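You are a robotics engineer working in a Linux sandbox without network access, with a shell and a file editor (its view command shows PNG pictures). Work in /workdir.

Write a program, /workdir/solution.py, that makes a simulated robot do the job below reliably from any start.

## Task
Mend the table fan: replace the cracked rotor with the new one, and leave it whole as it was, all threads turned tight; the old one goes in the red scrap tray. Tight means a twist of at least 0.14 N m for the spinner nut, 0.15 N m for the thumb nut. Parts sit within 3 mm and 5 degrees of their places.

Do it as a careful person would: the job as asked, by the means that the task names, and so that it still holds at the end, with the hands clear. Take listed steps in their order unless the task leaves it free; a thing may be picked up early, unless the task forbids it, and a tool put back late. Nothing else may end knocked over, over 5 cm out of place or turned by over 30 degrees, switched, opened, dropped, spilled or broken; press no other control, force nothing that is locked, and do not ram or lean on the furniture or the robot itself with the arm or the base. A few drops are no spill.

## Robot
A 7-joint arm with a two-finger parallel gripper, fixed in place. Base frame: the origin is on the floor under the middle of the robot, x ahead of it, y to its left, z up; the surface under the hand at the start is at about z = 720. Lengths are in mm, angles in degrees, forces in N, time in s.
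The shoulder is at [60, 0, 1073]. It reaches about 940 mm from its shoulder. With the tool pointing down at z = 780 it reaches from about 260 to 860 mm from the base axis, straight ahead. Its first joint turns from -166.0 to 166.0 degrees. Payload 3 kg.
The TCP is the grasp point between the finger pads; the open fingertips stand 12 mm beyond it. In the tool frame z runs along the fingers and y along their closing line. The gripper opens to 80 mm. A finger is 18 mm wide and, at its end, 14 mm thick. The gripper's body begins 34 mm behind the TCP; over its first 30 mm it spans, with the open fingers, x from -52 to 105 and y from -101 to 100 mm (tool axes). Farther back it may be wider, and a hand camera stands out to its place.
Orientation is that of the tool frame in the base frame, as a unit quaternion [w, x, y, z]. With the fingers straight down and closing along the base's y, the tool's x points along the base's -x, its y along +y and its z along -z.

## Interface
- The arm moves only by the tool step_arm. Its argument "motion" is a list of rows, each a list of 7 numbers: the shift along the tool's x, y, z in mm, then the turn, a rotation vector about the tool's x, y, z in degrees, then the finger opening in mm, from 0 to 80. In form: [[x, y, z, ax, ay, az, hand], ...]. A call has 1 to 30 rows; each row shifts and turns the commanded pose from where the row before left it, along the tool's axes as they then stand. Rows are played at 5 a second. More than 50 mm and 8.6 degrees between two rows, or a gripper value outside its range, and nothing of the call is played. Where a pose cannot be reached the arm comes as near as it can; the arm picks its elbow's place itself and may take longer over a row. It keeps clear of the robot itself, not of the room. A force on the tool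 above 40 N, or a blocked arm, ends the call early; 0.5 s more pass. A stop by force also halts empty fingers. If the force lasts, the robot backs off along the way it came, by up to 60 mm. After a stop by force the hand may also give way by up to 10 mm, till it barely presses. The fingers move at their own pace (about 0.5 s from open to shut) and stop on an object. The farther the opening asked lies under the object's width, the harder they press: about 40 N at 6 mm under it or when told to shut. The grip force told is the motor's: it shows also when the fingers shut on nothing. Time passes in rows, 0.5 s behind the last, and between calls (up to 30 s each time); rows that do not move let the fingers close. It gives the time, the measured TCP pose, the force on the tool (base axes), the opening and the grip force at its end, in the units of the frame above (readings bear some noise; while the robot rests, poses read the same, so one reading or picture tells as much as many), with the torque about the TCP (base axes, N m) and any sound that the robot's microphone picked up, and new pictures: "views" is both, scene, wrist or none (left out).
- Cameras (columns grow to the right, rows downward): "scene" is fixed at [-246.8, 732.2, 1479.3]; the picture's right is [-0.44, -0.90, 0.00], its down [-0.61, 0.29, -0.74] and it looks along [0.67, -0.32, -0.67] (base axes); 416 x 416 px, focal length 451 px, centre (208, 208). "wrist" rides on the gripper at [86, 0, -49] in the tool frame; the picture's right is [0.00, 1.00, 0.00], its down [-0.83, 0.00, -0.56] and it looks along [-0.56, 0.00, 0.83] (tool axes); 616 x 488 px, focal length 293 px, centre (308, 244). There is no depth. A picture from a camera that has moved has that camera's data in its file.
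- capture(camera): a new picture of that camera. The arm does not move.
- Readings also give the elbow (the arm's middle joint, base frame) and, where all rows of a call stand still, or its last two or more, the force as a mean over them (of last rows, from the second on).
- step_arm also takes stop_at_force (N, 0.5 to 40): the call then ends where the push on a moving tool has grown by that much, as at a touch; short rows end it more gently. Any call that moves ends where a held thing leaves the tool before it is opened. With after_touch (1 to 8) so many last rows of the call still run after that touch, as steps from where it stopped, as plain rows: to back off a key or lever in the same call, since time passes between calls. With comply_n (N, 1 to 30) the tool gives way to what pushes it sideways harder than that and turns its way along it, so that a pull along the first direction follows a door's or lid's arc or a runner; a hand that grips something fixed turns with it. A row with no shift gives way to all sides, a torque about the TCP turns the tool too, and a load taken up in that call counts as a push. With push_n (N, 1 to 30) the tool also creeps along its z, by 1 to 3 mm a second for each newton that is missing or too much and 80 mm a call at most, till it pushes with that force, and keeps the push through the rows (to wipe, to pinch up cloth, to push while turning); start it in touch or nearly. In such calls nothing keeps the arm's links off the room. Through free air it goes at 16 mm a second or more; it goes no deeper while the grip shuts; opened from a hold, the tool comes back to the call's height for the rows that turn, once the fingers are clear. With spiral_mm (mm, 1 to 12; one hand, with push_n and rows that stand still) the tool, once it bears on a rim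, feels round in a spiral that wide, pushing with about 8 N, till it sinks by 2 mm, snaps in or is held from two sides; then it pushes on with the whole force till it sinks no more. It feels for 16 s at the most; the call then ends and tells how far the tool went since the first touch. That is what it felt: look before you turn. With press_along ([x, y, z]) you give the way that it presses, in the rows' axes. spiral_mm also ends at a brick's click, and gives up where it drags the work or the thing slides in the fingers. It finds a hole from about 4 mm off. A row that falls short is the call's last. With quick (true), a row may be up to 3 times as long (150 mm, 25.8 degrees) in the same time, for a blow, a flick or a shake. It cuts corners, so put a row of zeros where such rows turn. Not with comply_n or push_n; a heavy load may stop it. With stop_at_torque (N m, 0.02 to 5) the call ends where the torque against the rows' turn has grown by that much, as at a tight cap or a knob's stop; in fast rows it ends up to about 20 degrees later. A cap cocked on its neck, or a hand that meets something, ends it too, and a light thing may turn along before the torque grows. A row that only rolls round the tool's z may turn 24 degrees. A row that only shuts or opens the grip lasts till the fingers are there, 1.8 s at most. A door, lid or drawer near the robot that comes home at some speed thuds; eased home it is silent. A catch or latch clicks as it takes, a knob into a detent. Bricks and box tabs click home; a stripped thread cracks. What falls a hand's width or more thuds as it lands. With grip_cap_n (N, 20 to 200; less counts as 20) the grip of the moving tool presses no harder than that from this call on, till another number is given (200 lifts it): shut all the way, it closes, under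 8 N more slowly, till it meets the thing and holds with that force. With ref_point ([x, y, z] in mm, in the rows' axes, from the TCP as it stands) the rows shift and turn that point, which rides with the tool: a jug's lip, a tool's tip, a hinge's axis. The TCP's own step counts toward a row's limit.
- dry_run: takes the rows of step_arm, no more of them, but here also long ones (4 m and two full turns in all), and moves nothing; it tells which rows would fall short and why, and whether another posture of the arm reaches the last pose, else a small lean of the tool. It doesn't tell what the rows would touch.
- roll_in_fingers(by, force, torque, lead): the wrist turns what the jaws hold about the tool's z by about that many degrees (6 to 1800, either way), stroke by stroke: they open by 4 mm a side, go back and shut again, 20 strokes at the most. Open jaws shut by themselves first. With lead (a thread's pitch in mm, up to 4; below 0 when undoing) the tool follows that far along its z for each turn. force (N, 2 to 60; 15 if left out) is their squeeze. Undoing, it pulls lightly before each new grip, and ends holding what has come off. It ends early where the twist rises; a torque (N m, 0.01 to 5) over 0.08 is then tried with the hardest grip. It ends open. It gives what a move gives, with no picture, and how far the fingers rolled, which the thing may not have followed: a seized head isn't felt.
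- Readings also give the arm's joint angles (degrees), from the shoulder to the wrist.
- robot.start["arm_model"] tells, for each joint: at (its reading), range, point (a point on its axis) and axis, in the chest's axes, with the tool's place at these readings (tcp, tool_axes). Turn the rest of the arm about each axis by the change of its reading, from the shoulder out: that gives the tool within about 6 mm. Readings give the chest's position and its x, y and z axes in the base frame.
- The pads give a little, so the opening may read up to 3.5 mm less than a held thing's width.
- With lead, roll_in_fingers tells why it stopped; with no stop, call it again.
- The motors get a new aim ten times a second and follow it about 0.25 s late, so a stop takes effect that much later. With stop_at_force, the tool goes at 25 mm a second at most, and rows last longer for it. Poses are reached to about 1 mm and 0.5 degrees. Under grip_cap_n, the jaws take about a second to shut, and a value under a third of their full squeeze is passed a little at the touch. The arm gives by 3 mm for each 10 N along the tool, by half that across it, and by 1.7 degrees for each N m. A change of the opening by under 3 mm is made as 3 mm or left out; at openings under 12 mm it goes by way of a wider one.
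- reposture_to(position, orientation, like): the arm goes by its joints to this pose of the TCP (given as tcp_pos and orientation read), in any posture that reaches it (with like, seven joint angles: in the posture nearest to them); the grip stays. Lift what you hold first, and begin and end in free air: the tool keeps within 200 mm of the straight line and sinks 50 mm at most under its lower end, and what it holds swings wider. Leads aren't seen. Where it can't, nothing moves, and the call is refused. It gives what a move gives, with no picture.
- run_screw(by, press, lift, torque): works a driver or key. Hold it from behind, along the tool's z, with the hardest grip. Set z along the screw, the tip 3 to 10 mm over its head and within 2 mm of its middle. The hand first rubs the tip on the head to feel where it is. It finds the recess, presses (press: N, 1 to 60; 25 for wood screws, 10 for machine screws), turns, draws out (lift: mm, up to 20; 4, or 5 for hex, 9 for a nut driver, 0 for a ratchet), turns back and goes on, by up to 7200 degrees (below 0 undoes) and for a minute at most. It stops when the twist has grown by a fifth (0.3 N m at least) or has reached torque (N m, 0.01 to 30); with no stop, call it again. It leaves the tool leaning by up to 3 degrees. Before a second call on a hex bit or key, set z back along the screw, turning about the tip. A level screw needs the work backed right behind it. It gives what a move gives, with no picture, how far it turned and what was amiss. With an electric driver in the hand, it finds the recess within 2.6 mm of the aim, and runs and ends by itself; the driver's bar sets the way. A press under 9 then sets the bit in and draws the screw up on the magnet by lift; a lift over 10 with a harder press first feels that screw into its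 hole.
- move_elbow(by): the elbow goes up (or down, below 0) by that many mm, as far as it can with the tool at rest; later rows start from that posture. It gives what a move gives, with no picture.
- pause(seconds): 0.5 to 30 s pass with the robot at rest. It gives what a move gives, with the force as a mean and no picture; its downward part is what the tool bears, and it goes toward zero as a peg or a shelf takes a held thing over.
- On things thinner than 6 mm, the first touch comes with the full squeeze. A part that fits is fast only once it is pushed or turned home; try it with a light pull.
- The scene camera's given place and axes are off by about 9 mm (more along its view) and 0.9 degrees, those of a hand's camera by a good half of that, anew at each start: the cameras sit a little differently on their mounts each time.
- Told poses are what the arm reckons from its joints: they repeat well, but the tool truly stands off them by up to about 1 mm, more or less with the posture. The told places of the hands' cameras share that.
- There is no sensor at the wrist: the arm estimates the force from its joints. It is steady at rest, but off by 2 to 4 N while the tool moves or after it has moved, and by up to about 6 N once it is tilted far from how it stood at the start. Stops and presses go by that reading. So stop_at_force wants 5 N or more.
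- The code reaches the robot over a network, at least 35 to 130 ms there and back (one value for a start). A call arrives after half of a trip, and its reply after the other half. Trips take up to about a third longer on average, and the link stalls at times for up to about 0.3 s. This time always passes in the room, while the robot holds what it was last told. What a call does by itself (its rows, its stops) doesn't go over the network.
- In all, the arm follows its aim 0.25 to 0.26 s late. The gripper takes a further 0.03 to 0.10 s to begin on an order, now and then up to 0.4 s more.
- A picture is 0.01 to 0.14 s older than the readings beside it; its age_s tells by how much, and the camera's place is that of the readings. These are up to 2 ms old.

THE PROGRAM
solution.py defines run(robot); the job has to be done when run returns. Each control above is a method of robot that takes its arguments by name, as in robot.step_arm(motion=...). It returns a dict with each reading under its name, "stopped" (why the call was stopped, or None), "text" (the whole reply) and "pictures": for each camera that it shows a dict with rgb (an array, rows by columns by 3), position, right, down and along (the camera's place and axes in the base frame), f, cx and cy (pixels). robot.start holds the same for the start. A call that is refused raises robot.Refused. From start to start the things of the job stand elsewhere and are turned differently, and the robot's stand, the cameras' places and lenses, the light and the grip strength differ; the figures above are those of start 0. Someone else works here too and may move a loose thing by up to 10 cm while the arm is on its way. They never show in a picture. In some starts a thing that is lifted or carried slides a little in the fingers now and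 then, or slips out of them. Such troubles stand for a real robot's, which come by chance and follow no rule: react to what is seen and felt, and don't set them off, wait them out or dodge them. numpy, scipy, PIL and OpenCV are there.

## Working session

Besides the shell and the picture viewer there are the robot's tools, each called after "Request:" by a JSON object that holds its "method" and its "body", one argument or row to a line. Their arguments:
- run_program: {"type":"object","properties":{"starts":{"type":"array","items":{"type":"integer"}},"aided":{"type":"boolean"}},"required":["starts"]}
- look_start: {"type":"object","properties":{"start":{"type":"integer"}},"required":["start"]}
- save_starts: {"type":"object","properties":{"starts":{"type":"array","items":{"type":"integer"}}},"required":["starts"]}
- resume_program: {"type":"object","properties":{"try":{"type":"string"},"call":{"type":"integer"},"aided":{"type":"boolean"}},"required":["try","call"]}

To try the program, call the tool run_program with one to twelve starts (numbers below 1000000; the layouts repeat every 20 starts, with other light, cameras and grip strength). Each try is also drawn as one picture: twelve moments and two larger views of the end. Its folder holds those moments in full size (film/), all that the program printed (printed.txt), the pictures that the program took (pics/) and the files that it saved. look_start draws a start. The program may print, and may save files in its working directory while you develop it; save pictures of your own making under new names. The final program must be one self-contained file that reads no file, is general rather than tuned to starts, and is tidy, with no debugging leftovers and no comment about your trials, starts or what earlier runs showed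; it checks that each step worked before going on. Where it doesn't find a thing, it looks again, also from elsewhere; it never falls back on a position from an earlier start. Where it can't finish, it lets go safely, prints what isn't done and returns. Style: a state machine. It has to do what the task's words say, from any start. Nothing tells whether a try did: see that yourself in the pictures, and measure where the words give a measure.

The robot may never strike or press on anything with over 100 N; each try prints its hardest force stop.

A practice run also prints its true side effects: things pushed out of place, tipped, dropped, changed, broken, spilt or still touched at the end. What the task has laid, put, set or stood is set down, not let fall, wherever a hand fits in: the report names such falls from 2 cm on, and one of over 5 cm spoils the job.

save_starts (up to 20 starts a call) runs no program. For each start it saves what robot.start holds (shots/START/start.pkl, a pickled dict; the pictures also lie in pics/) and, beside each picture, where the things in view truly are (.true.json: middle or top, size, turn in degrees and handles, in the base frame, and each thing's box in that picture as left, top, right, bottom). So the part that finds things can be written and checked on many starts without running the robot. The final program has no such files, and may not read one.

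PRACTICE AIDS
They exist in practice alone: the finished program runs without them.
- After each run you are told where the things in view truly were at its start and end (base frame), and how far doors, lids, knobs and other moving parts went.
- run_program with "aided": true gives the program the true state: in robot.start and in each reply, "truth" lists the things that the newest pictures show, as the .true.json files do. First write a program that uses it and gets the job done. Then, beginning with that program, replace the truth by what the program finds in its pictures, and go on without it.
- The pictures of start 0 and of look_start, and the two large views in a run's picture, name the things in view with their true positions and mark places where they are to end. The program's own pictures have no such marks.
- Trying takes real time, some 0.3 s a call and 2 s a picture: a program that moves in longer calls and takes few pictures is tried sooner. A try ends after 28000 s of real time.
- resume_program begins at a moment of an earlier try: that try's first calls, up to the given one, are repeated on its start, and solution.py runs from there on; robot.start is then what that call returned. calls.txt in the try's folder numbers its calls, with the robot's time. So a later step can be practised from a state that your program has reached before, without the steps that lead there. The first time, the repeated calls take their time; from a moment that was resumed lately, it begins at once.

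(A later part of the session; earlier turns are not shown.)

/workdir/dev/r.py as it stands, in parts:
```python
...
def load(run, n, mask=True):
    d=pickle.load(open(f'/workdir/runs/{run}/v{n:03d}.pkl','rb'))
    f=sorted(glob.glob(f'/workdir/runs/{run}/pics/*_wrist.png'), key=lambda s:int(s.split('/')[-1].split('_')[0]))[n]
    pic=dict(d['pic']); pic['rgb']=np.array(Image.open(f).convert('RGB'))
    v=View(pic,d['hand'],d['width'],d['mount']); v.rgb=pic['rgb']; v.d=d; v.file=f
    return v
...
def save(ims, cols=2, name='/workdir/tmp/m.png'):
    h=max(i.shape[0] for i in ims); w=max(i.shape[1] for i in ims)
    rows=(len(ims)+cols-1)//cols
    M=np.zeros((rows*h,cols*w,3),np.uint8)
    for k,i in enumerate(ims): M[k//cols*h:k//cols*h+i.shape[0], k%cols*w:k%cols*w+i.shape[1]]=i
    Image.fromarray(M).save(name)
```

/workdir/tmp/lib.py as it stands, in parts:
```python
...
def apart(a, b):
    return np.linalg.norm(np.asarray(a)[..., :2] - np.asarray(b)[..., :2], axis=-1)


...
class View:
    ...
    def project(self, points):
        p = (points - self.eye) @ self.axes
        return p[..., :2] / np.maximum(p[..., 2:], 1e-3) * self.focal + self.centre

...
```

```bash
cd /workdir; grep -v "fit best" runs/013_start2/log.txt | awk '/#20[5-9] /{p=1} p' | cut -c1-200 | head -50; echo; grep -v "fit best" runs/013_start9/log.txt | awk '/#22[2-9] /{p=1} p' | cut -c1-200 | head -32
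```

```text
  #205 514s LOOK73 [597.0 557.9 885.8  -0.3   0.0  -1.1] F [ 0.8 -1.3 -0.7] Tz0.11 w28.8 ff0.1 T(596 558 b865 y-112 t0) 
      fit follow_fan grille [518.8 474.7 855.3  -0.1  -0.0  47.0] 0.95
    = rise_on_thread 5.74
PICK_UP #205 rt2182 thumb nut LOOSE > TABLE
  #206 517s 6rf [597.1 557.5 881.9   0.0   0.0  46.7] F [ 0.6 -2.1 -0.8] Tz0.01 w28.8 ff0.1 T(596 558 b865 y-112 t0) 
  #207 518s 1r [596.9 558.0 881.9   0.1   0.0  46.7] F [ 0.8  0.4 -0.1] Tz-0.09 w20.6 ff40.8 T(597 558 b865 y-112 t0) 
  #208 519s LOOK74 [596.9 558.0 881.9   0.1   0.0  46.7] F [ 0.7  0.4 -0.2] Tz-0.04 w20.6 ff40.8 T(597 558 b865 y-112 t0) 
      fit pick_up nut [ -0.4  -0.3 -16.1  -0.1   0.0   0.0] 0.86
  #209 520s 4rf [596.6 557.9 886.9   0.0   0.0  46.7] F [-0.2 -0.9 -0.2] Tz-0.01 w20.6 ff40.9 T(596 558 b870 y-112 t0) 
  #210 521s LOOK75 [596.4 558.0 886.6   0.0   0.0  46.7] F [-0.2 -1.0 -0.4] Tz-0.01 w20.6 ff41.0 T(596 558 b870 y-112 t0) 
      fit lift_off grille [519.3 475.0 855.3   0.1  -0.1  46.7] 0.90
  #211 522s 3rf [596.7 557.3 896.4   0.5   0.1  46.7] F [-0.2 -0.7  0.1] Tz-0.01 w20.6 ff41.3 T(596 558 b879 y-112 t0) 
  #212 523s 1r [596.8 557.7 930.5   0.5   0.1  46.7] F [ 1.3 -0.7 -0.2] Tz0.08 w20.6 ff40.6 T(596 558 b911 y-111 t0) 
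  #213 524s LOOK76 [597.1 558.0 931.2   0.6   0.0  46.7] F [-0.3 -1.2 -0.4] Tz0.09 w20.6 ff40.8 T(596 558 b911 y-111 t0) 
CHOOSE #213 rt2227 thumb nut HAND > TABLE
SET_DOWN #213 rt2227 thumb nut HAND > TABLE
  #214 525s 1r [596.9 558.2 934.2   0.6   0.0  46.7] F [-0.2 -0.2 -0.4] Tz-0.03 w20.6 ff41.0 T(596 558 b914 y-111 t0) 
  #215 528s 12r [212.5 692.3 932.7   0.1  -0.2  46.6] F [ 0.2 -1.4  0.3] Tz-0.01 w0.0 ff31.6 T(337 642 b720 y7 t176) STOP stopped in row 10: the held thing left the tool; the commanded pose is now  he
!! set_down: Slipped the part has slipped out of the fingers
BACK_OFF #215 rt2240 thumb nut UNKNOWN > TABLE
  #216 529s 1r [212.7 692.3 932.8   0.1  -0.2  46.6] F [ 0.4 -1.4 -0.3] Tz0.01 w29.0 ff0.0 T(335 642 b720 y-1 t180) 
CHOOSE #216 rt2243 thumb nut UNKNOWN > TABLE
SEARCH #216 rt2243 thumb nut UNKNOWN > TABLE
  #217 530s 4r [206.2 662.5 924.1   0.2  -0.3  77.8] F [ 1.5 -0.2  0.5] Tz-0.02 w60.0 ff0.1 T(335 642 b720 y-1 t180) 
  #218 531s LOOK77 [205.9 662.7 924.1   0.2  -0.3  77.7] F [ 1.7 -0.7  0.8] Tz0.01 w60.0 ff0.0 T(335 642 b720 y-1 t180) 
      find dark [(array([275.4, 544.9, 720.9,  -0.0,   0.0,   0.0]), 0.8), (array([333.8, 640.0, 720.5,   0.0,  -0.0,   0.0]), 0.79)]
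  #219 533s 2r [269.1 635.6 924.8  -0.2   0.3  71.8] F [0.1 0.1 0.3] Tz0.04 w60.0 ff0.2 T(335 642 b720 y-1 t180) 
  #220 534s LOOK78 [269.3 635.4 925.0  -0.3   0.2  71.8] F [-0.1 -0.4  0.4] Tz0.03 w60.0 ff0.1 T(335 642 b720 y-1 t180) 
      fit truly_there nut [334.4 639.3 720.4   0.0  -0.0   0.0] 0.81
  #221 535s 3r [374.2 589.6 924.4   0.3   0.0  62.0] F [-0.1  0.4  0.2] Tz-0.08 w60.0 ff0.0 T(335 642 b720 y-1 t180) 
  #222 536s LOOK79 [374.9 589.7 924.7   0.3  -0.2  62.0] F [ 0.6 -0.1 -0.6] Tz-0.05 w60.0 ff0.0 T(335 642 b720 y-1 t180) 
      fit truly_there nut [336.2 638.9 720.3   0.0  -0.0   0.0] 0.82
CHOOSE #222 rt2261 thumb nut TABLE > TABLE
PICK_UP #222 rt2261 grille FAN > TABLE
  #223 538s 6r [518.0 474.6 924.7   0.1   0.3 106.8] F [ 2.2 -0.6 -0.5] Tz0.0 w57.0 ff0.1 T(518 475 b855 y-43 t0) 
  #224 539s LOOK80 [518.5 474.0 924.6   0.0   0.3 106.5] F [ 2.0 -0.4 -0.2] Tz0.05 w57.0 ff0.0 T(518 475 b855 y-43 t0) 
      fit follow_fan grille [519.3 474.9 855.4   0.0  -0.0  46.7] 0.96
  #225 541s 7rf [519.4 475.5 892.7  -0.4   0.2 106.5] F [ 1.8 -0.3  1.6] Tz0.04 w57.0 ff0.0 T(518 475 b855 y-43 t0) 
  #226 542s LOOK81 [519.5 475.5 892.9  -0.4   0.2 106.5] F [ 1.9 -0.5  1.5] Tz0.03 w57.0 ff0.1 T(518 475 b855 y-43 t0) 
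      fit follow grille [519.3 474.8 855.4   0.0   0.0  46.7] 0.86
  #227 543s 1r [519.5 475.5 892.9  -0.4   0.2 106.5] F [ 1.8 -0.5  1.5] Tz0.03 w41.6 ff40.7 T(519 475 b855 y-43 t0) 
  #228 544s LOOK82 [519.5 475.5 892.9  -0.4   0.2 106.5] F [ 1.5 -0.1  3.9] Tz0.08 w41.6 ff40.9 T(519 475 b855 y-43 t0) 
      fit pick_up grille [ -0.3  -0.5 -37.5  -0.4  -0.3 -59.6] 0.86
  #229 546s 4rf [519.4 475.3 897.1  -0.4   0.2 106.5] F [ 0.7 -0.2 -0.9] Tz-0.03 w41.6 ff41.5 T(519 475 b859 y-43 t0) 
  #230 547s 3rf [519.3 475.2 912.7  -0.4   0.2 106.5] F [ 1.4 -0.3 -2.0] Tz0.05 w41.6 ff41.1 T(519 475 b875 y-43 t0) 
  #231 548s 1r [519.3 474.9 951.8  -0.3   0.1 106.5] F [ 1.0 -0.1 -0.4] Tz0.05 w41.6 ff41.0 T(519 475 b914 y-43 t0) 
  #232 549s LOOK83 [519.2 475.0 951.5  -0.3  -0.0 106.5] F [ 1.3 -0.2 -0.5] Tz0.08 w41.6 ff40.5 T(519 475 b913 y-43 t0) 
CHOOSE #232 rt2308 grille HAND > TABLE
SET_DOWN #232 rt2308 grille HAND > TABLE
  #233 552s 13r [805.1  14.5 951.0  -0.3  -0.0 106.5] F [-0.3  0.2  0.3] Tz0.08 w41.6 ff40.6 T(805 15 b912 y-43 t0) 

  #222 526s LOOK77 [488.1 453.0 884.6   0.5   0.2  -1.1] F [ 0.0 -0.4 -0.2] Tz-0.01 w29.2 ff0.0 T(489 454 b865 y-138 t0) 
      fit follow_fan grille [411.1 370.3 854.6  -0.0  -0.0  47.0] 0.95
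    = rise_on_thread 5.96
PICK_UP #222 rt2379 thumb nut LOOSE > TABLE
  #223 528s 7rf [488.5 453.0 881.1  -0.2  -0.1  47.2] F [ 0.4 -0.2  0.9] Tz0.15 w29.2 ff0.0 T(489 454 b865 y-138 t0) 
  #224 529s 1r [488.4 453.4 881.1  -0.1  -0.0  47.2] F [0.2 1.2 1.3] Tz0.2 w22.0 ff41.0 T(489 454 b865 y-138 t0) 
  #225 530s LOOK78 [488.4 453.4 881.1  -0.1  -0.0  47.2] F [0.0 1.5 1.1] Tz0.19 w22.0 ff40.9 T(489 454 b865 y-138 t0) 
      fit pick_up nut [  0.7   0.2 -15.8   0.1  -0.0   0.0] 0.91
  #226 531s 4rf [488.7 453.4 886.1  -0.2   0.1  47.1] F [ 0.4 -0.7 -0.3] Tz-0.01 w22.0 ff40.6 T(490 454 b870 y-139 t0) 
  #227 532s LOOK79 [488.6 453.4 885.9  -0.2   0.1  47.1] F [ 0.3 -0.7 -0.4] Tz-0.02 w22.0 ff41.1 T(490 454 b870 y-139 t0) 
      fit lift_off grille [411.2 370.5 854.6   0.0  -0.1  46.9] 0.90
  #228 533s 3rf [488.6 453.6 896.0  -0.2   0.1  47.1] F [-1.4 -1.1 -0.8] Tz-0.04 w22.0 ff41.0 T(490 454 b880 y-139 t0) 
  #229 534s 1r [488.3 452.8 929.5  -0.2   0.1  47.1] F [ 0.9 -0.2 -0.7] Tz0.11 w22.0 ff41.6 T(489 453 b914 y-139 t0) 
  #230 535s LOOK80 [488.3 453.2 929.5  -0.2   0.1  47.1] F [ 0.9 -0.3 -0.6] Tz0.15 w22.0 ff40.8 T(489 454 b914 y-139 t0) 
CHOOSE #230 rt2414 thumb nut HAND > TABLE
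SET_DOWN #230 rt2414 thumb nut HAND > TABLE
  #231 538s 7r [540.2 165.5 930.9  -0.1  -0.1  84.3] F [-0.1  0.1 -0.7] Tz0.0 w22.0 ff41.2 T(541 166 b915 y-101 t0) 
  #232 540s 4r [540.1 163.0 790.6  -0.2  -0.2  83.8] F [-0.4  0.2 -0.5] Tz-0.03 w22.0 ff40.4 T(541 164 b775 y-102 t0) 
  #233 541s LOOK81 [540.2 163.0 790.6  -0.2  -0.2  83.8] F [-0.4  0.3 -0.5] Tz-0.03 w22.0 ff41.1 T(541 164 b775 y-102 t0) 
  #234 543s 10rf [544.7 165.4 755.1  -0.1  -0.9  83.8] F [-0.2  0.1  0.7] Tz0.0 w0.0 ff29.8 T(554 151 b716 y-133 t90) STOP stopped in row 10: the held thing left the tool; the commanded pose is now 
!! set_down: Slipped the part has slipped out of the fingers
BACK_OFF #234 rt2444 thumb nut UNKNOWN > TABLE
  #235 544s 1r [544.9 165.5 755.5   0.0  -0.9  83.8] F [-0.6  0.1  0.6] Tz-0.05 w29.0 ff0.0 T(554 151 b716 y-133 t90) 
  #236 546s 5rf [544.6 165.8 781.1   0.0  -0.9  83.8] F [-0.1  1.3 -1.4] Tz0.02 w29.0 ff0.0 T(554 151 b716 y-133 t90) 
  #237 547s 4r [544.4 165.9 923.8   0.0  -0.9  83.8] F [-0.1 -0.5 -0.1] Tz0.07 w29.0 ff0.1 T(554 151 b716 y-133 t90) 
CHOOSE #237 rt2452 thumb nut UNKNOWN > TABLE
SEARCH #237 rt2452 thumb nut UNKNOWN > TABLE
  #238 550s 9r [517.1 155.3 924.3   0.2  -0.1  18.6] F [-0.5  0.9 -0.9] Tz0.01 w60.0 ff0.1 T(554 151 b716 y-133 t90) 
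  #239 550s LOOK82 [517.3 155.5 924.0   0.2  -0.1  19.0] F [-0.7  0.6 -1.2] Tz0.0 w60.0 ff0.1 T(554 151 b716 y-133 t90) 
      find dark [(array([480.1, 124.4, 720.0,   0.0,   0.0,   0.0]), 0.88), (array([553.3, 149.8, 719.9,  -0.0,  -0.0,   0.0]), 0.58)]
  #240 552s 1r [507.6 195.5 924.0  -0.5   0.4  23.4] F [-0.2 -0.7  1.1] Tz0.0 w60.0 ff0.1 T(554 151 b716 y-133 t90) 
  #241 553s LOOK83 [507.8 195.2 924.1  -0.3   0.3  23.3] F [-0.2 -0.8  1.2] Tz-0.01 w60.0 ff0.0 T(554 151 b716 y-133 t90) 
```

```bash
cd /workdir; sed -n 1,330p src/a_base.py
```

```text
"""Mend the table fan: swap its cracked rotor for the new one and close it up tight.

All parts are found with the wrist camera, by fitting their known outlines to the
edges in a picture. A pose is (x, y, z, tilt about x, tilt about y, yaw) in mm and
degrees. A part's origin is the middle of its underside; the fan's is the middle of
its housing's rim, with x toward a stud; the hand's is the TCP, with z up along the
fingers and x the way the camera looks.
"""
from contextlib import suppress
from dataclasses import dataclass
from enum import Enum, auto
from typing import Callable, Optional

import cv2
import numpy as np
from scipy.ndimage import map_coordinates
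from scipy.optimize import least_squares
from scipy.spatial.transform import Rotation

# The robot.
SHOULDER = np.array([60.0, 0.0])
TABLE_Z = 720.0         # as told; measured when the camera is calibrated
EASY_REACH = 770.0      # from the shoulder's axis, with the fingers upright at the table
FINGER_TIP = 9.9        # where the pads are seen to end beyond the TCP

# The fan.
RIM_HEIGHT = 135.0      # housing's rim over the table
FAN_RADIUS = 130.0      # over its lugs and pivots
FAN_TOP = 40.0          # grille's knob over the rim
STUD_CIRCLE = 114.0
NUT_SEAT = 4.5          # over the rim
TRAY_FLOOR = 4.0
TRAY_SIDE = 222.0

UP = np.array([0.0, 0.0, 1.0])
ORIGIN = np.zeros(6)
FLIP = np.diag([-1.0, 1.0, -1.0])   # between the hand's axes and the tool's


class Trouble(Exception):
    """A step cannot be finished."""


class Slipped(Trouble):
    """The part has left the fingers."""


# --------------------------------------------------------------------- poses

def unit(v):
    return v / np.maximum(np.linalg.norm(v, axis=-1, keepdims=True), 1e-9)


def radial(degrees):
    a = np.radians(degrees)
    return np.stack([np.cos(a), np.sin(a), np.zeros_like(a)], -1)


def wrap(angle, period=360.0):
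    return (angle + period / 2) % period - period / 2


def nearest(angle, to, period):
    return to + wrap(angle - to, period)


def heading(v):
    return np.degrees(np.arctan2(v[1], v[0]))


def bearing(place):
    return heading(place[:2] - SHOULDER)


def apart(a, b):
    return np.linalg.norm(np.asarray(a)[..., :2] - np.asarray(b)[..., :2], axis=-1)


def upright(place, z, yaw=0.0):
    return np.array([place[0], place[1], z, 0.0, 0.0, yaw])


def raised(pose, dz):
    return pose + [0, 0, dz, 0, 0, 0]


def tilt_of(pose):
    return np.hypot(pose[3], pose[4])


def turn(yaw):
    c, s = np.cos(np.radians(yaw)), np.sin(np.radians(yaw))
    return np.array([[c, -s, 0], [s, c, 0], [0, 0, 1]])


def axes_of(pose):
    return cv2.Rodrigues(np.radians([pose[3], pose[4], 0.0]))[0] @ turn(pose[5])


def pose_of(origin, axes, near_yaw):
    yaw = heading([axes[0, 0] + axes[1, 1], axes[1, 0] - axes[0, 1]])
    tilt = Rotation.from_matrix(axes @ turn(-yaw)).as_rotvec(degrees=True)
    return np.r_[origin, tilt[:2], nearest(yaw, near_yaw, 360)]


def points_of(pose, points):
    return pose[:3] + np.asarray(points) @ axes_of(pose).T


def compose(a, b):
    return pose_of(points_of(a, b[:3]), axes_of(a) @ axes_of(b), a[5] + b[5])


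def invert(pose):
    back = axes_of(pose).T
    return pose_of(-back @ pose[:3], back, -pose[5])


def relative(frame, pose):
    return compose(invert(frame), pose)


# ------------------------------------------------------------------ outlines
# An outline is a function of the eye's place in the part's axes. It gives a list
# of (points, tangents, cue): the cue falls from the left of a tangent to its right.

CUES = {
    "white": (0.0, 0.3, 0.7),
    "light": (0.33, 0.34, 0.33),
    "dark": (-0.33, -0.34, -0.33),
    "black": (-1.2, -0.5, 0.0),
    "teal": (-1.0, 0.5, 0.5),
    "red": (0.7, -0.7, 0.0),
    "yellow": (0.1, 0.9, -0.8),
}


def arc(radius, z, angles, cue, centre=(0, 0, 0), way=1):
    out = radial(angles)
    points = centre + out * np.reshape(radius, (-1, 1)) + UP * np.reshape(z, (-1, 1))
    return points, way * np.cross(UP, out), cue


def line(a, b, count, cue, way=1):
    a, b = np.asarray(a, float), np.asarray(b, float)
    return np.linspace(a, b, count), np.tile(way * unit(b - a), (count, 1)), cue


def rod(eye, points, tangents, radius, cue):
    side = radius * unit(np.cross(tangents, eye - points))
    return np.r_[points + side, points - side], np.r_[tangents, -tangents], cue


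def near_side(eye, radius):
    """Middle and half width, in degrees, of the side of an upright cylinder that the eye sees."""
    return heading(eye), np.degrees(np.arccos(min(1.0, radius / np.hypot(*eye[:2]))))


def flanks(eye, radius, low, high, cue):
    middle, half = near_side(eye, radius)
    feet = [(way, radius * radial(middle + way * half)) for way in (1, -1)]
    return [line(foot + UP * low, foot + UP * high, 6, cue, way) for way, foot in feet]


def rim_angles(eye):
    """Angles round the rim between the studs, and where its outer wall faces the eye."""
    angles = np.arange(0.0, 360.0, 3.0)
    angles = angles[abs(wrap(angles, 120)) > 9]
    return angles, radial(angles) @ eye > 101


def grille_rim(eye):
    angles, wall = rim_angles(eye)
    return [arc(np.where(wall, 101.4, 101.8), np.where(wall, -0.7, 5.65), angles, "white")]


def grille_outline(eye):
    spokes = np.arange(24) * 15.0
    out = radial(spokes)
    steep = out[apart(out * 85, eye) < 1.1 * eye[2]]
    edges = grille_rim(eye) + [rod(eye, *arc(59.8, 19.55, spokes + 7.5, "")[:2], 1.24, "white")]
    for wires, radii, z70, slope in ((steep, (89, 85, 81), 21.95, -0.641),
                                     (out, (70, 66, 54, 48), 19.05, -0.055)):
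        points = np.concatenate([wires * r + UP * (z70 + slope * (r - 70)) for r in radii])
        edges.append(rod(eye, points, np.tile(unit(wires + UP * slope), (len(radii), 1)), 1.28, "white"))
    return edges


def eyelet_outline(eye):
    edges = []
    for angle in (0.0, 120.0, 240.0):
        centre = STUD_CIRCLE * radial(angle)
        round_it = angle + np.linspace(-110, 110, 15)
        wall = radial(round_it) @ (eye - centre) > 11
        edges.append(arc(11.0, np.where(wall, 0.0, 4.0), round_it, "white", centre))
    return edges


def housing_outline(eye):
    angles, wall = rim_angles(eye)
    edges = [arc(100.3, 0, angles[~wall], "teal"), arc(100.3, 0, angles[wall], "light"),
             arc(95.3, 0, np.arange(0.0, 360.0, 3.0), "light", way=-1)]
    return edges + lug_outline(eye)


def lug_outline(eye):
    edges = []
    for out in radial(np.array([0.0, 120.0, 240.0])):
        for way in (1, -1):
            side = way * np.cross(UP, out)
            inner, z = (109, -7.5) if eye @ side > 9 else (104, -2.0)
            ends = [out * r + side * 9.15 + UP * z for r in (inner, 115)]
            points, tangents, cue = line(*ends, 12, "teal", -way)
            edges.append((points + 1.4 * unit(np.cross(tangents, eye - points)), tangents, cue))
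    return edges


def nut_outline(eye):
    middle, half = near_side(eye, 11.0)
    shoulders = np.r_[np.linspace(45, half, 4), np.linspace(-half, -45, 4)]
    return flanks(eye, 11.0, 5, 14, "dark") + [
        arc(11.0, 15.0, middle + np.linspace(half, 360 - half, 25), "dark"),
        arc(11.0, 4.3, middle + shoulders, "dark"),
        arc(8.5, 0.0, middle + np.linspace(-35, 35, 9), "dark"),
        arc(3.05, 14.45, np.arange(0.0, 360.0, 20.0), "dark")]


def seated_nuts_outline(eye):
    seats = STUD_CIRCLE * radial(np.array([0.0, 120.0, 240.0])) + UP * NUT_SEAT
    return [(points + seat, tangents, cue) for seat in seats
            for points, tangents, cue in nut_outline(eye - seat)]


def stud_outline(eye):
    """The end of a stud, from its nut's seat."""
    middle, half = near_side(eye, 3.0)
    return flanks(eye, 3.0, 3.5, 6.0, "dark") + [arc(3.0, 6.5, middle + np.linspace(half, 360 - half, 15), "dark")]


def spinner_outline(eye):
    middle, half = near_side(eye, 15.4)
    return flanks(eye, 15.4, 1, 11, "black") + [
        arc(15.4, 0.25, middle + np.linspace(-half, half, 31), "black"),
        arc(15.1, 15.6, middle + np.linspace(135, 225, 15), "dark")]


BLADE = np.array([[36.3, -22.6, 4.1], [59.2, -30.2, 4.0], [69.8, -27.3, 5.4],
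                  [84.1, -10.8, 10.0], [87.2, 2.5, 13.2], [83.2, 16.0, 16.9],
                  [69.7, 27.5, 21.5], [62.2, 26.9, 22.9], [40.5, 13.5, 23.0]])

ROTOR_HULLS = [np.r_[BLADE * [1.05, 1.1, 1], [[12, -16, 2], [12, 16, 24]]] @ turn(72 * k).T for k in range(5)]
ROTOR_HULLS.append(np.concatenate([23 * radial(np.arange(12) * 30.0) + UP * z for z in (0, 38)]))


def rotor_outline(cue):
    steps = np.diff(BLADE, axis=0)
    points = np.concatenate([BLADE[:-1] + share * steps for share in (0.25, 0.5, 0.75)])
    tangents = np.tile(unit(steps), (3, 1))
    points, tangents = (np.concatenate([v @ turn(72 * k).T for k in range(5)]) for v in (points, tangents))

    def outline(eye):
        at_hub_top = points + (eye - points) * ((34 - points[:, 2]) / (eye[2] - points[:, 2]))[:, None]
        seen = apart(at_hub_top, ORIGIN) > 24
        return [(points[seen], tangents[seen], cue), arc(4.25, 37.3, np.arange(0.0, 360.0, 15.0), "dark")]
    return outline


def tray_outline(eye):
    edges = []
    for out in radial(np.arange(4) * 90.0):
        wall = eye @ out > 108 + 0.07 * eye[2]
        middle = out * 108 + UP * 1.7 if wall else out * 110.5 + UP * 33.5
        side = 90 * np.cross(UP, out)
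        edges.append(line(middle - side, middle + side, 20, "red"))
    return edges


def pad_outline(opening):
    def outline(_eye):
        edges = []
        for way in (1, -1):
            y = way * (opening / 2 + np.array([2.5, 7.5, 9.35]))
            edges.append(line((-9, y[0], -FINGER_TIP), (-9, y[1], -FINGER_TIP), 8, "dark", -way))
            edges.append(line((-9, y[2], -7), (-9, y[2], 4), 8, "dark", -way))
        return edges
    return outline


# A blot is a rough top view for the first search: 1 where the cue is high, -1 where it is low.

def band(r, low, high):
    return ((r >= low) & (r < high)).astype(float)


def disc_blot(radius):
    return lambda r, _a: band(r, 0, radius) - band(r, radius + 8, radius + 14)


def grille_blot(r, _a):
    return band(r, 94, 102) - band(r, 84, 91) - band(r, 105, 111)


def housing_blot(r, _a):
    return band(r, 88, 99) - band(r, 102, 112)


def rotor_blot(r, a):
    off = abs(wrap(a, 72))
    return (band(r, 0, 20) + band(r, 40, 80) * (band(off, 0, 16) - band(off, 29, 37))
            - band(r, 93, 101) / 2)


def tray_blot(r, a):
    depth = r * np.cos(np.radians(wrap(a, 90)))
    return band(depth, 90, 108) - band(depth, 115, 133)


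@dataclass(frozen=True)
class Look:
    """What a thing looks like."""
    outline: Callable
    blot: Callable
    cue: str
    level: float        # height of the blot over the thing's origin
    size: float         # half width of the blot
    period: float = 0   # the turn that repeats the blot; 0 for a round one


NUT_LOOK = Look(nut_outline, disc_blot(10), "dark", 8, 26)
SPINNER_LOOK = Look(spinner_outline, disc_blot(15), "dark", 9, 30)
```

```bash
cd /workdir; ls runs | sed 's/_.*//' | uniq -c; for f in runs/*/log.txt; do if grep -q "Slipped the part" $f; then echo "== $f"; grep -v "fit " $f | grep -B3 -A3 "Slipped the part" | cut -c1-190; fi; done
```

```text
      1 002
      1 003
      1 004
      1 005
      3 006
      6 007
     12 008
      6 009
     12 010
     12 011
     12 012
      8 013
== runs/011_start102/log.txt
  #465 976s 1r [395.0 681.1 736.5  -0.1  -0.1  28.7] F [ 0.9 -0.4  0.2] Tz0.14 w20.7 ff41.5  
  #466 976s LOOK167 [395.0 681.2 736.6  -0.1  -0.1  28.7] F [ 1.1 -0.5  0.4] Tz0.15 w20.7 ff40.6  
  #467 978s 5r [396.4 681.0 929.1  -0.1  -0.1  28.7] F [-0.7  1.3  1.0] Tz0.16 w0.0 ff31.7  STOP stopped in row 5: the held thing left the tool; the commanded pose is now t heard: thud
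!! pick_up: Slipped the part has slipped out of the fingers
BACK_OFF #467 rt4376 thumb nut UNKNOWN > FAN
  #468 979s 1r [396.5 681.0 929.2  -0.1  -0.1  28.7] F [-0.6  1.3  0.7] Tz0.16 w29.0 ff0.0  
CHOOSE #468 rt4378 thumb nut UNKNOWN > FAN
== runs/011_start110/log.txt
  #245 598s LOOK88 [375.4 406.9 846.2  -0.2  -0.1  97.4] F [ 2.7 -0.5  0.7] Tz-0.07 w41.4 ff39.8  
  #246 600s 4rf [375.7 407.0 850.4  -0.1  -0.1  97.4] F [ 2.7 -0.9 -2.4] Tz-0.15 w41.4 ff39.5  
  #247 601s 11rf [375.4 405.8 862.6  -0.2  -0.0  97.4] F [ 2.3 -0.9 -1.5] Tz-0.14 w7.2 ff40.0  STOP stopped in row 4: the held thing left the tool; the commanded pose is now t
!! pick_up: Slipped the part has slipped out of the fingers
BACK_OFF #247 rt2627 cracked rotor UNKNOWN > TRAY
  #248 602s 1r [375.5 406.0 864.0  -0.2  -0.2  97.4] F [ 1.3 -0.6 -1.4] Tz-0.09 w50.1 ff0.1  
  #249 604s 5rf [375.4 406.3 888.5  -0.1  -0.1  97.4] F [ 0.1 -1.5 -1.1] Tz-0.03 w50.1 ff0.0  
== runs/011_start111/log.txt
  #270 619s 1r [122.8 523.5 760.1  -0.1   0.2  45.0] F [-1.0 -1.6  0.9] Tz0.03 w43.5 ff32.3  
  #271 619s LOOK97 [122.8 523.5 760.1  -0.1   0.2  45.0] F [-1.1 -1.6  0.9] Tz0.03 w43.5 ff31.9  
  #272 621s 5r [122.6 523.5 937.2  -0.1   0.1  45.0] F [0.7 1.3 1.8] Tz0.03 w0.0 ff25.4  STOP stopped in row 5: the held thing left the tool; the commanded pose is now t
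!! pick_up: Slipped the part has slipped out of the fingers
BACK_OFF #272 rt2653 new rotor UNKNOWN > FAN
  #273 622s 1r [122.2 523.8 937.6  -0.1   0.1  45.1] F [0.4 1.9 2.6] Tz-0.04 w49.5 ff0.1  
CHOOSE #273 rt2656 new rotor UNKNOWN > FAN
== runs/012_start211/log.txt
  #179 443s 4rf [341.6 370.8 897.5  -0.0   0.2 105.4] F [ 1.6  1.1 -2.4] Tz-0.01 w41.6 ff36.7  
  #180 445s 3rf [341.0 370.8 912.5  -0.0   0.2 105.4] F [-0.4  1.5  0.5] Tz0.15 w41.6 ff36.5  
  #181 446s 1r [340.6 371.0 952.6   0.3  -0.1 105.5] F [-0.5  0.0  0.2] Tz0.14 w0.0 ff29.2  STOP stopped in row 1: the held thing left the tool; the commanded pose is now t
!! pick_up: Slipped the part has slipped out of the fingers
BACK_OFF #181 rt1815 grille UNKNOWN > TABLE
  #182 447s 1r [340.7 371.2 952.8   0.3  -0.0 105.5] F [0.2 0.1 0.2] Tz0.14 w49.7 ff0.1  
CHOOSE #182 rt1817 grille UNKNOWN > TABLE
== runs/013_start2/log.txt
SET_DOWN #213 rt2227 thumb nut HAND > TABLE
  #214 525s 1r [596.9 558.2 934.2   0.6   0.0  46.7] F [-0.2 -0.2 -0.4] Tz-0.03 w20.6 ff41.0 T(596 558 b914 y-111 t0) 
  #215 528s 12r [212.5 692.3 932.7   0.1  -0.2  46.6] F [ 0.2 -1.4  0.3] Tz-0.01 w0.0 ff31.6 T(337 642 b720 y7 t176) STOP stopped in row 10: the held thing left the tool; the commanded pose 
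!! set_down: Slipped the part has slipped out of the fingers
BACK_OFF #215 rt2240 thumb nut UNKNOWN > TABLE
  #216 529s 1r [212.7 692.3 932.8   0.1  -0.2  46.6] F [ 0.4 -1.4 -0.3] Tz0.01 w29.0 ff0.0 T(335 642 b720 y-1 t180) 
CHOOSE #216 rt2243 thumb nut UNKNOWN > TABLE
== runs/013_start9/log.txt
  #232 540s 4r [540.1 163.0 790.6  -0.2  -0.2  83.8] F [-0.4  0.2 -0.5] Tz-0.03 w22.0 ff40.4 T(541 164 b775 y-102 t0) 
  #233 541s LOOK81 [540.2 163.0 790.6  -0.2  -0.2  83.8] F [-0.4  0.3 -0.5] Tz-0.03 w22.0 ff41.1 T(541 164 b775 y-102 t0) 
  #234 543s 10rf [544.7 165.4 755.1  -0.1  -0.9  83.8] F [-0.2  0.1  0.7] Tz0.0 w0.0 ff29.8 T(554 151 b716 y-133 t90) STOP stopped in row 10: the held thing left the tool; the commanded pose
!! set_down: Slipped the part has slipped out of the fingers
BACK_OFF #234 rt2444 thumb nut UNKNOWN > TABLE
  #235 544s 1r [544.9 165.5 755.5   0.0  -0.9  83.8] F [-0.6  0.1  0.6] Tz-0.05 w29.0 ff0.0 T(554 151 b716 y-133 t90) 
  #236 546s 5rf [544.6 165.8 781.1   0.0  -0.9  83.8] F [-0.1  1.3 -1.4] Tz0.02 w29.0 ff0.0 T(554 151 b716 y-133 t90) 
```

```bash
cd /workdir; sed -n 330,560p src/a_base.py; cat src/c_table.py
```

```text
SPINNER_LOOK = Look(spinner_outline, disc_blot(15), "dark", 9, 30)
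GRILLE_LOOK = Look(grille_outline, grille_blot, "white", 4, 112)
HOUSING_LOOK = Look(housing_outline, housing_blot, "teal", 0, 112)
NEW_ROTOR_LOOK = Look(rotor_outline("white"), rotor_blot, "white", 14, 102, 72)
OLD_ROTOR_LOOK = Look(rotor_outline("yellow"), rotor_blot, "yellow", 14, 102, 72)
TRAY_LOOK = Look(tray_outline, tray_blot, "red", 28, 170, 90)


# -------------------------------------------------------------------- vision

FINGER_HULL = np.array([[-10, -1, -11], [-10, 16, -11], [10, -1, -11], [10, -1, 9],
                        [-10, -1, 9], [10, 24, 34], [-11, 44, 34], [-11, 18, 8]], float)
PALM_HULL = np.array([[x, y, 34] for x in (-22, 52) for y in (-100, 100)], float)


class View:
    """A wrist picture, with the hand's pose and the camera's corrected place."""

    def __init__(self, picture, hand, opening, mount):
        self.hand, self.opening = hand, opening
        self.image = cv2.GaussianBlur(picture["rgb"].astype(np.float32), (0, 0), 0.7)
        self.focal = picture["f"]
        self.centre = np.array([picture["cx"], picture["cy"]]) - 0.5
        self.told_eye = np.array(picture["position"], float)
        self.told_axes = np.array([picture["right"], picture["down"], picture["along"]], float).T
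        self.cues = {}
        self.remount(mount)
        self.mask_fingers()

    def remount(self, mount):
        self.eye = self.told_eye + self.told_axes @ mount[:3]
        self.axes = self.told_axes @ cv2.Rodrigues(np.radians(mount[3:]))[0]

    def mask_fingers(self):
        self.clear = np.zeros(self.image.shape[:2], np.uint8)
        self.clear[3:-3, 3:-3] = 1
        self.mask(self.hand, PALM_HULL)
        for way in (1, -1):
            self.mask(self.hand, (FINGER_HULL + [0, self.opening / 2, 0]) * [1, way, 1])

    def mask(self, pose, hull):
        """Leave out what lies behind a convex body."""
        corners = np.round(self.project(points_of(pose, hull))).astype(np.int32)
        cv2.fillConvexPoly(self.clear, cv2.convexHull(corners), 0)

    def project(self, points):
        p = (points - self.eye) @ self.axes
        return p[..., :2] / np.maximum(p[..., 2:], 1e-3) * self.focal + self.centre

    def shows(self, pixels):
        index = np.clip(np.round(pixels), 0, np.array(self.clear.shape[::-1]) - 1).astype(int)
        return self.clear[index[..., 1], index[..., 0]] > 0

    def cue(self, name):
        if name not in self.cues:
            self.cues[name] = self.image @ np.array(CUES[name], np.float32)
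        return self.cues[name]

    def from_above(self, xs, ys, z):
        """Log colours on a level grid (rows along y), and where they are seen."""
        x, y = np.meshgrid(xs, ys)
        pixels = np.clip(self.project(np.dstack([x, y, np.full_like(x, z)])), -9, 9999).astype(np.float32)
        colours = cv2.remap(self.image, pixels[..., 0], pixels[..., 1], cv2.INTER_LINEAR)
        return np.log(colours + 8), self.shows(pixels)


class Edges:
    """The picture's edges next to an outline, sought up to reach pixels to each side."""

    def __init__(self, view, outline, pose, reach, behind_fingers=False):
        self.view, self.scale = view, max(reach / 4, 0.5)
        axes = axes_of(pose)
        steps = np.arange(-reach - 1, reach + 1.01, 0.5)
        found = []
        for points, tangents, cue in outline((view.eye - pose[:3]) @ axes):
            world = pose[:3] + points @ axes.T
            at = view.project(world)
            along = unit(view.project(world + 0.1 * tangents @ axes.T) - at)
            seen = view.shows(at) | behind_fingers
            at, across = at[seen], np.c_[-along[:, 1], along[:, 0]][seen]
            probes = at[:, None] + across[:, None] * steps[:, None]
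            values = map_coordinates(view.cue(cue), [probes[..., 1], probes[..., 0]], order=1, mode="nearest")
            fall = values[:, :-2] - values[:, 2:]
            before, here, after = fall[:, :-2], fall[:, 1:-1], fall[:, 2:]
            peak = (here >= before) & (here > after) & (view.shows(probes[:, 2:-2]) | behind_fingers)
            merit = peak * np.sqrt(np.maximum(here, 0)) * (1 - 0.4 * (steps[2:-2] / reach) ** 2)
            best = np.arange(len(at)), merit.argmax(1)
            bend = np.minimum(before[best] - 2 * here[best] + after[best], -1e-6)
            shift = steps[2:-2][best[1]] + np.clip(0.25 * (before[best] - after[best]) / bend, -0.5, 0.5)
            weight = (merit[best] > 0) * np.clip((here[best] - 2) / 8, 0, 1)
            found.append((points[seen], at + across * shift[:, None], across, weight))
        self.points, self.pixels, self.across, self.weight = (np.concatenate(c) for c in zip(*found))

    def misses(self, pose):
        return ((self.view.project(points_of(pose, self.points)) - self.pixels) * self.across).sum(1)

    def costs(self, pose):
        """Robust residuals. Neighbouring points err alike, so all count as a dozen."""
        miss = self.misses(pose) / self.scale
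        return np.sign(miss) * np.sqrt(self.weight * np.log1p(miss ** 2) * 12 / max(len(miss), 12))

    def support(self, pose):
        """The share of the outline in view that lies on an edge."""
        return np.sum((self.weight > 0.3) & (abs(self.misses(pose)) < 1.5)) / max(len(self.weight), 20)


def support(view, outline, pose):
    return Edges(view, outline, pose, 2).support(pose)


def fit(view, outline, guess, spread, frame=ORIGIN, reaches=(8, 4, 2)):
    """Pose (in frame) that lays the outline on the picture's edges, and its support.

    spread tells how far each number may be off the guess; 0 holds it.
    """
    spread = np.array(spread, float)
    free = spread > 0
    pose = guess.copy()

    def costs(values):
        pose[free] = values
        return np.r_[edges.costs(compose(frame, pose)), (values - guess[free]) / spread[free]]

    for reach in reaches:
        edges = Edges(view, outline, compose(frame, pose), reach)
        pose[free] = least_squares(costs, pose[free], max_nfev=12).x
    return pose, edges.support(compose(frame, pose))


def best(fits):
    return max(fits, key=lambda pose_and_support: pose_and_support[1])


def triangulate(views, outline, guess):
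    """The pose of a thing that stood still while it was seen from several heights."""
    def costs(place):
        pose = np.r_[place, guess[3:]]
        return np.concatenate([edges.costs(pose) for edges in sights] + [(place - guess[:3]) / [3, 3, 1]])

    sights = [Edges(view, outline, guess, 3) for view in views]
    return np.r_[least_squares(costs, guess[:3]).x, guess[3:]]


def blot_cue(colours, name):
    red, green, blue = np.moveaxis(colours, -1, 0)
    return {"white": lambda: colours.min(-1), "dark": lambda: -colours.max(-1),
            "teal": lambda: green - red, "red": lambda: red - green,
            "yellow": lambda: 2 * green - red / 2 - blue}[name]()


def scan(view, look, near, z, span):
    """Rough poses, best first, for a thing standing at height z within span of a place."""
    step = 2.0 if look.size < 150 else 4.0
    inner, outer = int(look.size / step), int((span + look.size) / step)
    offsets = np.arange(-outer, outer + 1) * step
    colours, seen = view.from_above(near[0] + offsets, near[1] + offsets, z + look.level)
    if not seen.any():
        return []
    values, seen = (blot_cue(colours, look.cue) * seen).astype(np.float32), seen.astype(np.float32)
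    x, y = np.meshgrid(*[np.arange(-inner, inner + 1) * step] * 2)
    yaws = np.arange(0.0, look.period or 1, 6.0)
    scores = []
    for yaw in yaws:
        blot = look.blot(np.hypot(x, y), heading([x, y]) - yaw)
        means, cover = [], 1.0
        for side in (np.maximum(blot, 0), np.maximum(-blot, 0)):
            side = (side / side.sum()).astype(np.float32)
            share = cv2.matchTemplate(seen, side, cv2.TM_CCORR)
            means.append(cv2.matchTemplate(values, side, cv2.TM_CCORR) / np.maximum(share, 1e-3))
            cover = np.minimum(cover, share)
        scores.append((means[0] - means[1]) * np.clip(2.5 * cover - 0.5, 0, 1))
    score, best_yaw = np.max(scores, 0), yaws[np.argmax(scores, 0)]
    poses = []
    for _ in range(10 if look.size < 50 else 4):
        row, col = np.unravel_index(score.argmax(), score.shape)
        if score[row, col] < 0.08:
            break
        poses.append(upright(near[:2] + offsets[[col + inner, row + inner]], z, best_yaw[row, col]))
        cv2.circle(score, (int(col), int(row)), 8, 0, -1)
    return poses


def best_turn(view, outline, pose, turns):
    poses = [pose + [0, 0, 0, 0, 0, angle] for angle in turns]
    return max(poses, key=lambda p: support(view, outline, p))


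def refine(view, look, rough, loose=1.0, studs=eyelet_outline):
    """Exact pose from a rough one. loose widens the play in height and tilt."""
    spread = (10, 10, 0.7 * loose, 0.25 * loose, 0.25 * loose, 4 if look.period else 0)
    if look is GRILLE_LOOK:
        rough, _ = fit(view, grille_rim, rough, spread, reaches=(14, 8, 4))
        rough = best_turn(view, grille_outline, rough, np.arange(0, 15, 1.0))
        pose, share = fit(view, grille_outline, rough, spread[:5] + (2,), reaches=(4, 3, 2))
        return best_turn(view, studs, pose, np.arange(0, 120, 15)), share
    if look is HOUSING_LOOK:
        rough, _ = fit(view, housing_outline, rough, spread, reaches=(12, 6))
        rough = best_turn(view, lug_outline, rough, np.arange(0, 120, 1.0))
        spread = spread[:5] + (2,)
    return fit(view, look.outline, rough, spread, reaches=(12, 6, 3, 2))


def find(view, look, near, z, span, least=0.6, **options):
    """Poses of the things of this look that stand upright at height z, best first."""
    fits = [refine(view, look, rough, **options) for rough in scan(view, look, near, z, span)]
    return [pose for pose, share in sorted(fits, key=lambda f: -f[1]) if share > least]


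def calibrate(views, grilles):
    """The camera's offset on its mount and the fan's pose, from the grille's fitted poses."""
    marks = 100 * radial(np.arange(4) * 90.0)
    sights = [(points_of(pose, marks) - view.eye) @ view.axes for view, pose in zip(views, grilles)]
    pads = []

    def costs(values):
        mount, fan = values[:6], values[6:]
        parts = [mount / [5, 5, 5, 1, 1, 1], fan[3:5] / 0.15, [(fan[2] - TABLE_Z - RIM_HEIGHT) / 2]]
        for view, sight in zip(views, sights):
            view.remount(mount)
            parts.append((view.eye + sight @ view.axes.T - points_of(fan, marks)).ravel() / 0.35)
        return np.concatenate(parts + [0.6 * edges.costs(edges.view.hand) for edges in pads])

    values = least_squares(costs, np.r_[ORIGIN, grilles[0]]).x
    for reach in (8, 3) if len(views) > 2 else ():
        costs(values)
        pads = [Edges(view, pad_outline(view.opening), view.hand, reach, True) for view in views]
        values = least_squares(costs, values).x
    error = 0.35 * np.std(costs(values)[9:9 + marks.size * len(views)])
    for view in views:
        view.mask_fingers()
    return values[:6], values[6:], error


# --------------------------------------------------------------------- table

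CELL = 5.0
GRID = np.arange(-900.0, 901.0, CELL)
CELLS = np.dstack(np.meshgrid(GRID, GRID)) + SHOULDER
HAND_PRINT = np.array([[x, y, 0] for x in (-52, 0, 52) for y in (-101, -50, 0, 50, 101)]
                      + [[-105, y, 0] for y in (-50, 0, 50)], float)
FINGER_PRINT = np.array([[x, y, 0] for x in (-10, 10) for y in (-45, 45)], float)


def distance_to(mask):
    return CELL * cv2.distanceTransform((~mask).astype(np.uint8), cv2.DIST_L2, 5)


def without_specks(mask, size):
    return cv2.morphologyEx(mask.astype(np.uint8), cv2.MORPH_OPEN, np.ones((size, size), np.uint8)) > 0


def to_tray(tray):
    inside = abs((CELLS - tray[:2]) @ turn(tray[5])[:2, :2])
    return np.linalg.norm(np.maximum(inside - TRAY_SIDE / 2, 0), axis=-1)


def bare_table(views, fan):
    """Cells that some view shows from above as smooth and coloured like the table round the fan."""
    z = fan[2] - RIM_HEIGHT
    shades, smooth = [], []
    for view in views:
        colours, seen = view.from_above(*(SHOULDER[:, None] + GRID), z)
        shades.append(colours @ np.array([[1, -1, 0], [0, 1, -1], [0.03, 0.04, 0.03]]).T)
        rough = cv2.morphologyEx(colours.mean(-1), cv2.MORPH_GRADIENT, np.ones((3, 3), np.uint8))
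        smooth.append(seen & (rough < 0.1) & (apart(CELLS, view.eye) < 1.4 * (view.eye[2] - z)))
    shades, smooth = np.array(shades), np.array(smooth)
    round_fan = abs(apart(CELLS, fan) - 165) < 25
    like = np.linalg.norm(shades - np.median(shades[smooth & round_fan], 0), axis=-1) < 0.12
    bare = np.any([without_specks(patch, 3) for patch in like & smooth], 0)
    _, labels = cv2.connectedComponents(without_specks(bare, 5).astype(np.uint8), connectivity=4)
    return (labels > 0) & (np.bincount(labels.ravel())[labels] > 400)


def least_under(distances, pose, points):
    cells = (points_of(pose, points)[:, :2] - CELLS[0, 0]) / CELL
    return map_coordinates(distances, cells.T[::-1], order=1, mode="nearest").min()


class Table:
    """A map of the table's top, as distances to its edge and to the things on it."""

    def __init__(self, views, fan, tray, rotor):
        bare = bare_table(views, fan)
        top = np.zeros(bare.shape, np.uint8)
        cv2.fillConvexPoly(top, cv2.convexHull(cv2.findNonZero(bare.astype(np.uint8))), 1)
        known = (apart(CELLS, fan) < FAN_RADIUS + 40) | (apart(CELLS, rotor) < 120) | (to_tray(tray) < 45)
        self.to_edge = distance_to(top == 0)
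        self.to_unknown = distance_to(without_specks((self.to_edge > 20) & ~bare & ~known, 7))
        self.mark(fan, tray, [])

    def mark(self, fan, tray, discs):
        """Note where the known things stand now. What is unknown counts as tall."""
        self.to_fan = apart(CELLS, fan) - FAN_RADIUS
        self.to_tall = np.minimum(self.to_unknown, self.to_fan)
        self.to_any = np.min([self.to_tall, to_tray(tray)]
                             + [apart(CELLS, place) - radius for place, radius in discs], 0)

    def spot(self, radius):
        """A place near the fan and the robot, with room for a part of this radius and the hand."""
        reach = apart(CELLS, SHOULDER)
        room = np.min([self.to_tall - 85, self.to_any - max(radius, 40), self.to_edge - 35 - radius / 5,
                       EASY_REACH + 10 - reach, reach - 320], 0)
        if room.max() < -10:
            raise Trouble("there is no room on the table")
        merit = (40 * np.minimum(room, 12) + 10 * np.minimum(room, 30) + 3 * np.minimum(self.to_tall, 150)
                 - self.to_fan - reach / 2)
        return CELLS[np.unravel_index(merit.argmax(), merit.shape)]

    def hand_yaw(self, place, liked, low_print=FINGER_PRINT):
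        """A yaw near the liked one that keeps the hand off tall things and low_print off all."""
        def merit(yaw):
            hand = upright(place, 0, yaw)
            gap = min(least_under(self.to_tall, hand, HAND_PRINT), least_under(self.to_any, hand, low_print))
            return min(gap, 25) - abs(yaw - liked) / 20

        middle = mid_roll(place)
        return max([np.clip(liked, middle - 120, middle + 120), *(middle + np.arange(-120, 121, 10))], key=merit)
```

```bash
cd /workdir; cat dev/r.py; ls runs/013_start9/pics | tail -5; ls dev
```

```text
import sys, glob, pickle, numpy as np, cv2
sys.path.insert(0,'/workdir/tmp')
from lib import *
from PIL import Image
np.set_printoptions(suppress=True, precision=1, linewidth=250, floatmode='fixed')
def load(run, n, mask=True):
    d=pickle.load(open(f'/workdir/runs/{run}/v{n:03d}.pkl','rb'))
    f=sorted(glob.glob(f'/workdir/runs/{run}/pics/*_wrist.png'), key=lambda s:int(s.split('/')[-1].split('_')[0]))[n]
    pic=dict(d['pic']); pic['rgb']=np.array(Image.open(f).convert('RGB'))
    v=View(pic,d['hand'],d['width'],d['mount']); v.rgb=pic['rgb']; v.d=d; v.file=f
    return v
def maskrotor(v):
    for hull in ROTOR_HULLS: v.mask(compose(v.hand, v.d['held']), hull)
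def tr(v,name,near=None):
    T=[t for t in v.d['truth'] or [] if t['name']==name]
    if not T: return None
    return min(T,key=lambda t: apart(t['centre'], v.hand if near is None else near))
def draw(v, items, s=2, box=None, showmask=True):
    im=v.rgb.copy()
    if showmask: im[v.clear==0]=(im[v.clear==0]*0.6+np.array([60,0,60])*0.4).astype(np.uint8)
    im=cv2.resize(im,None,fx=s,fy=s,interpolation=cv2.INTER_CUBIC)
    for outline,pose in items:
        e=Edges(v,outline,pose,2)
        ok=(e.weight>0.3)&(abs(e.misses(pose))<1.5)
        for p,o in zip(v.project(points_of(pose,e.points)),ok):
            cv2.circle(im,tuple(int(round(x)) for x in (p+0.5)*s-0.5),max(1,s//2),(0,255,0) if o else (255,0,0),-1)
    if box: im=im[box[1]*s:box[3]*s, box[0]*s:box[2]*s]
    return im
def save(ims, cols=2, name='/workdir/tmp/m.png'):
    h=max(i.shape[0] for i in ims); w=max(i.shape[1] for i in ims)
    rows=(len(ims)+cols-1)//cols
    M=np.zeros((rows*h,cols*w,3),np.uint8)
    for k,i in enumerate(ims): M[k//cols*h:k//cols*h+i.shape[0], k%cols*w:k%cols*w+i.shape[1]]=i
    Image.fromarray(M).save(name)
303_wrist.png
305_wrist.json
305_wrist.png
308_wrist.json
308_wrist.png
ba.py
drift.py
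drop.py
e1.py
e2.py
e3.py
e4.py
e5.py
e6.py
g1.py
g2.py
g3.py
geo.py
hook.py
k1.py
k2.py
k3.py
k4.py
k5.py
k6.py
m1.py
m2.py
m3.py
mock.py
mont.py
r.py
rep.sh
s1.py
sub.py
t1.py
t2.py
t3.py
t4.py
u1.py
u2.py
u3.py
u4.py
u5.py
u6.py
u7.py
v0.py
w1.py
w2.py
w3.py
w4.py
w5.py
w6.py
w7.py
w8.py
w9.py
x1.py
x2.py
xlib.py
y1.py
y2.py
z1.py
z2.py
```

```bash
cd /workdir/dev; cat > q1.py <<'E'
from r import *
ims=[]
def crop(run,n,c,half=45,s=5):
    v=load(run,n); p=v.project(np.array(c,float)); x,y=int(p[0]),int(p[1])
    x=np.clip(x,half,616-half); y=np.clip(y,half,488-half)
    im=cv2.resize(v.rgb[y-half:y+half,x-half:x+half],None,fx=s,fy=s,interpolation=cv2.INTER_CUBIC)
    print(run,n,p,[t for t in v.d['truth'] if 'nut' in t['name'] and apart(t['centre'],c)<20])
    return im
ims+=[crop('013_start2',77,(335,642,727)),crop('013_start2',78,(335,642,727)),crop('013_start2',77,(275,545,727))]
ims+=[crop('013_start9',82,(554,151,730)),crop('013_start9',83,(554,151,730)),crop('013_start9',81,(541,164,783),70,3)]
save(ims,3)
E
python3 q1.py
```

```text
013_start2 77 [168.4 176.8] [{'name': 'thumb nut', 'centre': [335.0, 642.0, 728.0], 'size': [23.0, 23.0, 16.0], 'yaw': -1.0, 'tilt': 180, 'foot_top_z': [720.0, 736.0]}]
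013_start2 78 [249.0 198.2] [{'name': 'thumb nut', 'centre': [335.0, 642.0, 728.0], 'size': [23.0, 23.0, 16.0], 'yaw': -1.0, 'tilt': 180, 'foot_top_z': [720.0, 736.0]}]
013_start2 77 [180.3  24.7] [{'name': 'thumb nut', 'centre': [274.0, 545.0, 728.0], 'size': [23.0, 23.0, 16.0], 'yaw': -92.0, 'tilt': 0, 'foot_top_z': [720.0, 736.0]}]
013_start9 82 [283.6 202.4] [{'name': 'thumb nut', 'centre': [554.0, 151.0, 731.0], 'size': [23.0, 23.0, 16.0], 'yaw': -133.0, 'tilt': 90, 'foot_top_z': [716.0, 746.0]}]
013_start9 83 [237.6 195.7] [{'name': 'thumb nut', 'centre': [554.0, 151.0, 731.0], 'size': [23.0, 23.0, 16.0], 'yaw': -133.0, 'tilt': 90, 'foot_top_z': [716.0, 746.0]}]
013_start9 81 [285.9 364.4] [{'name': 'thumb nut', 'centre': [541.0, 164.0, 783.0], 'size': [23.0, 23.0, 16.0], 'yaw': -102.0, 'tilt': 0, 'foot_top_z': [775.0, 791.0]}]
```

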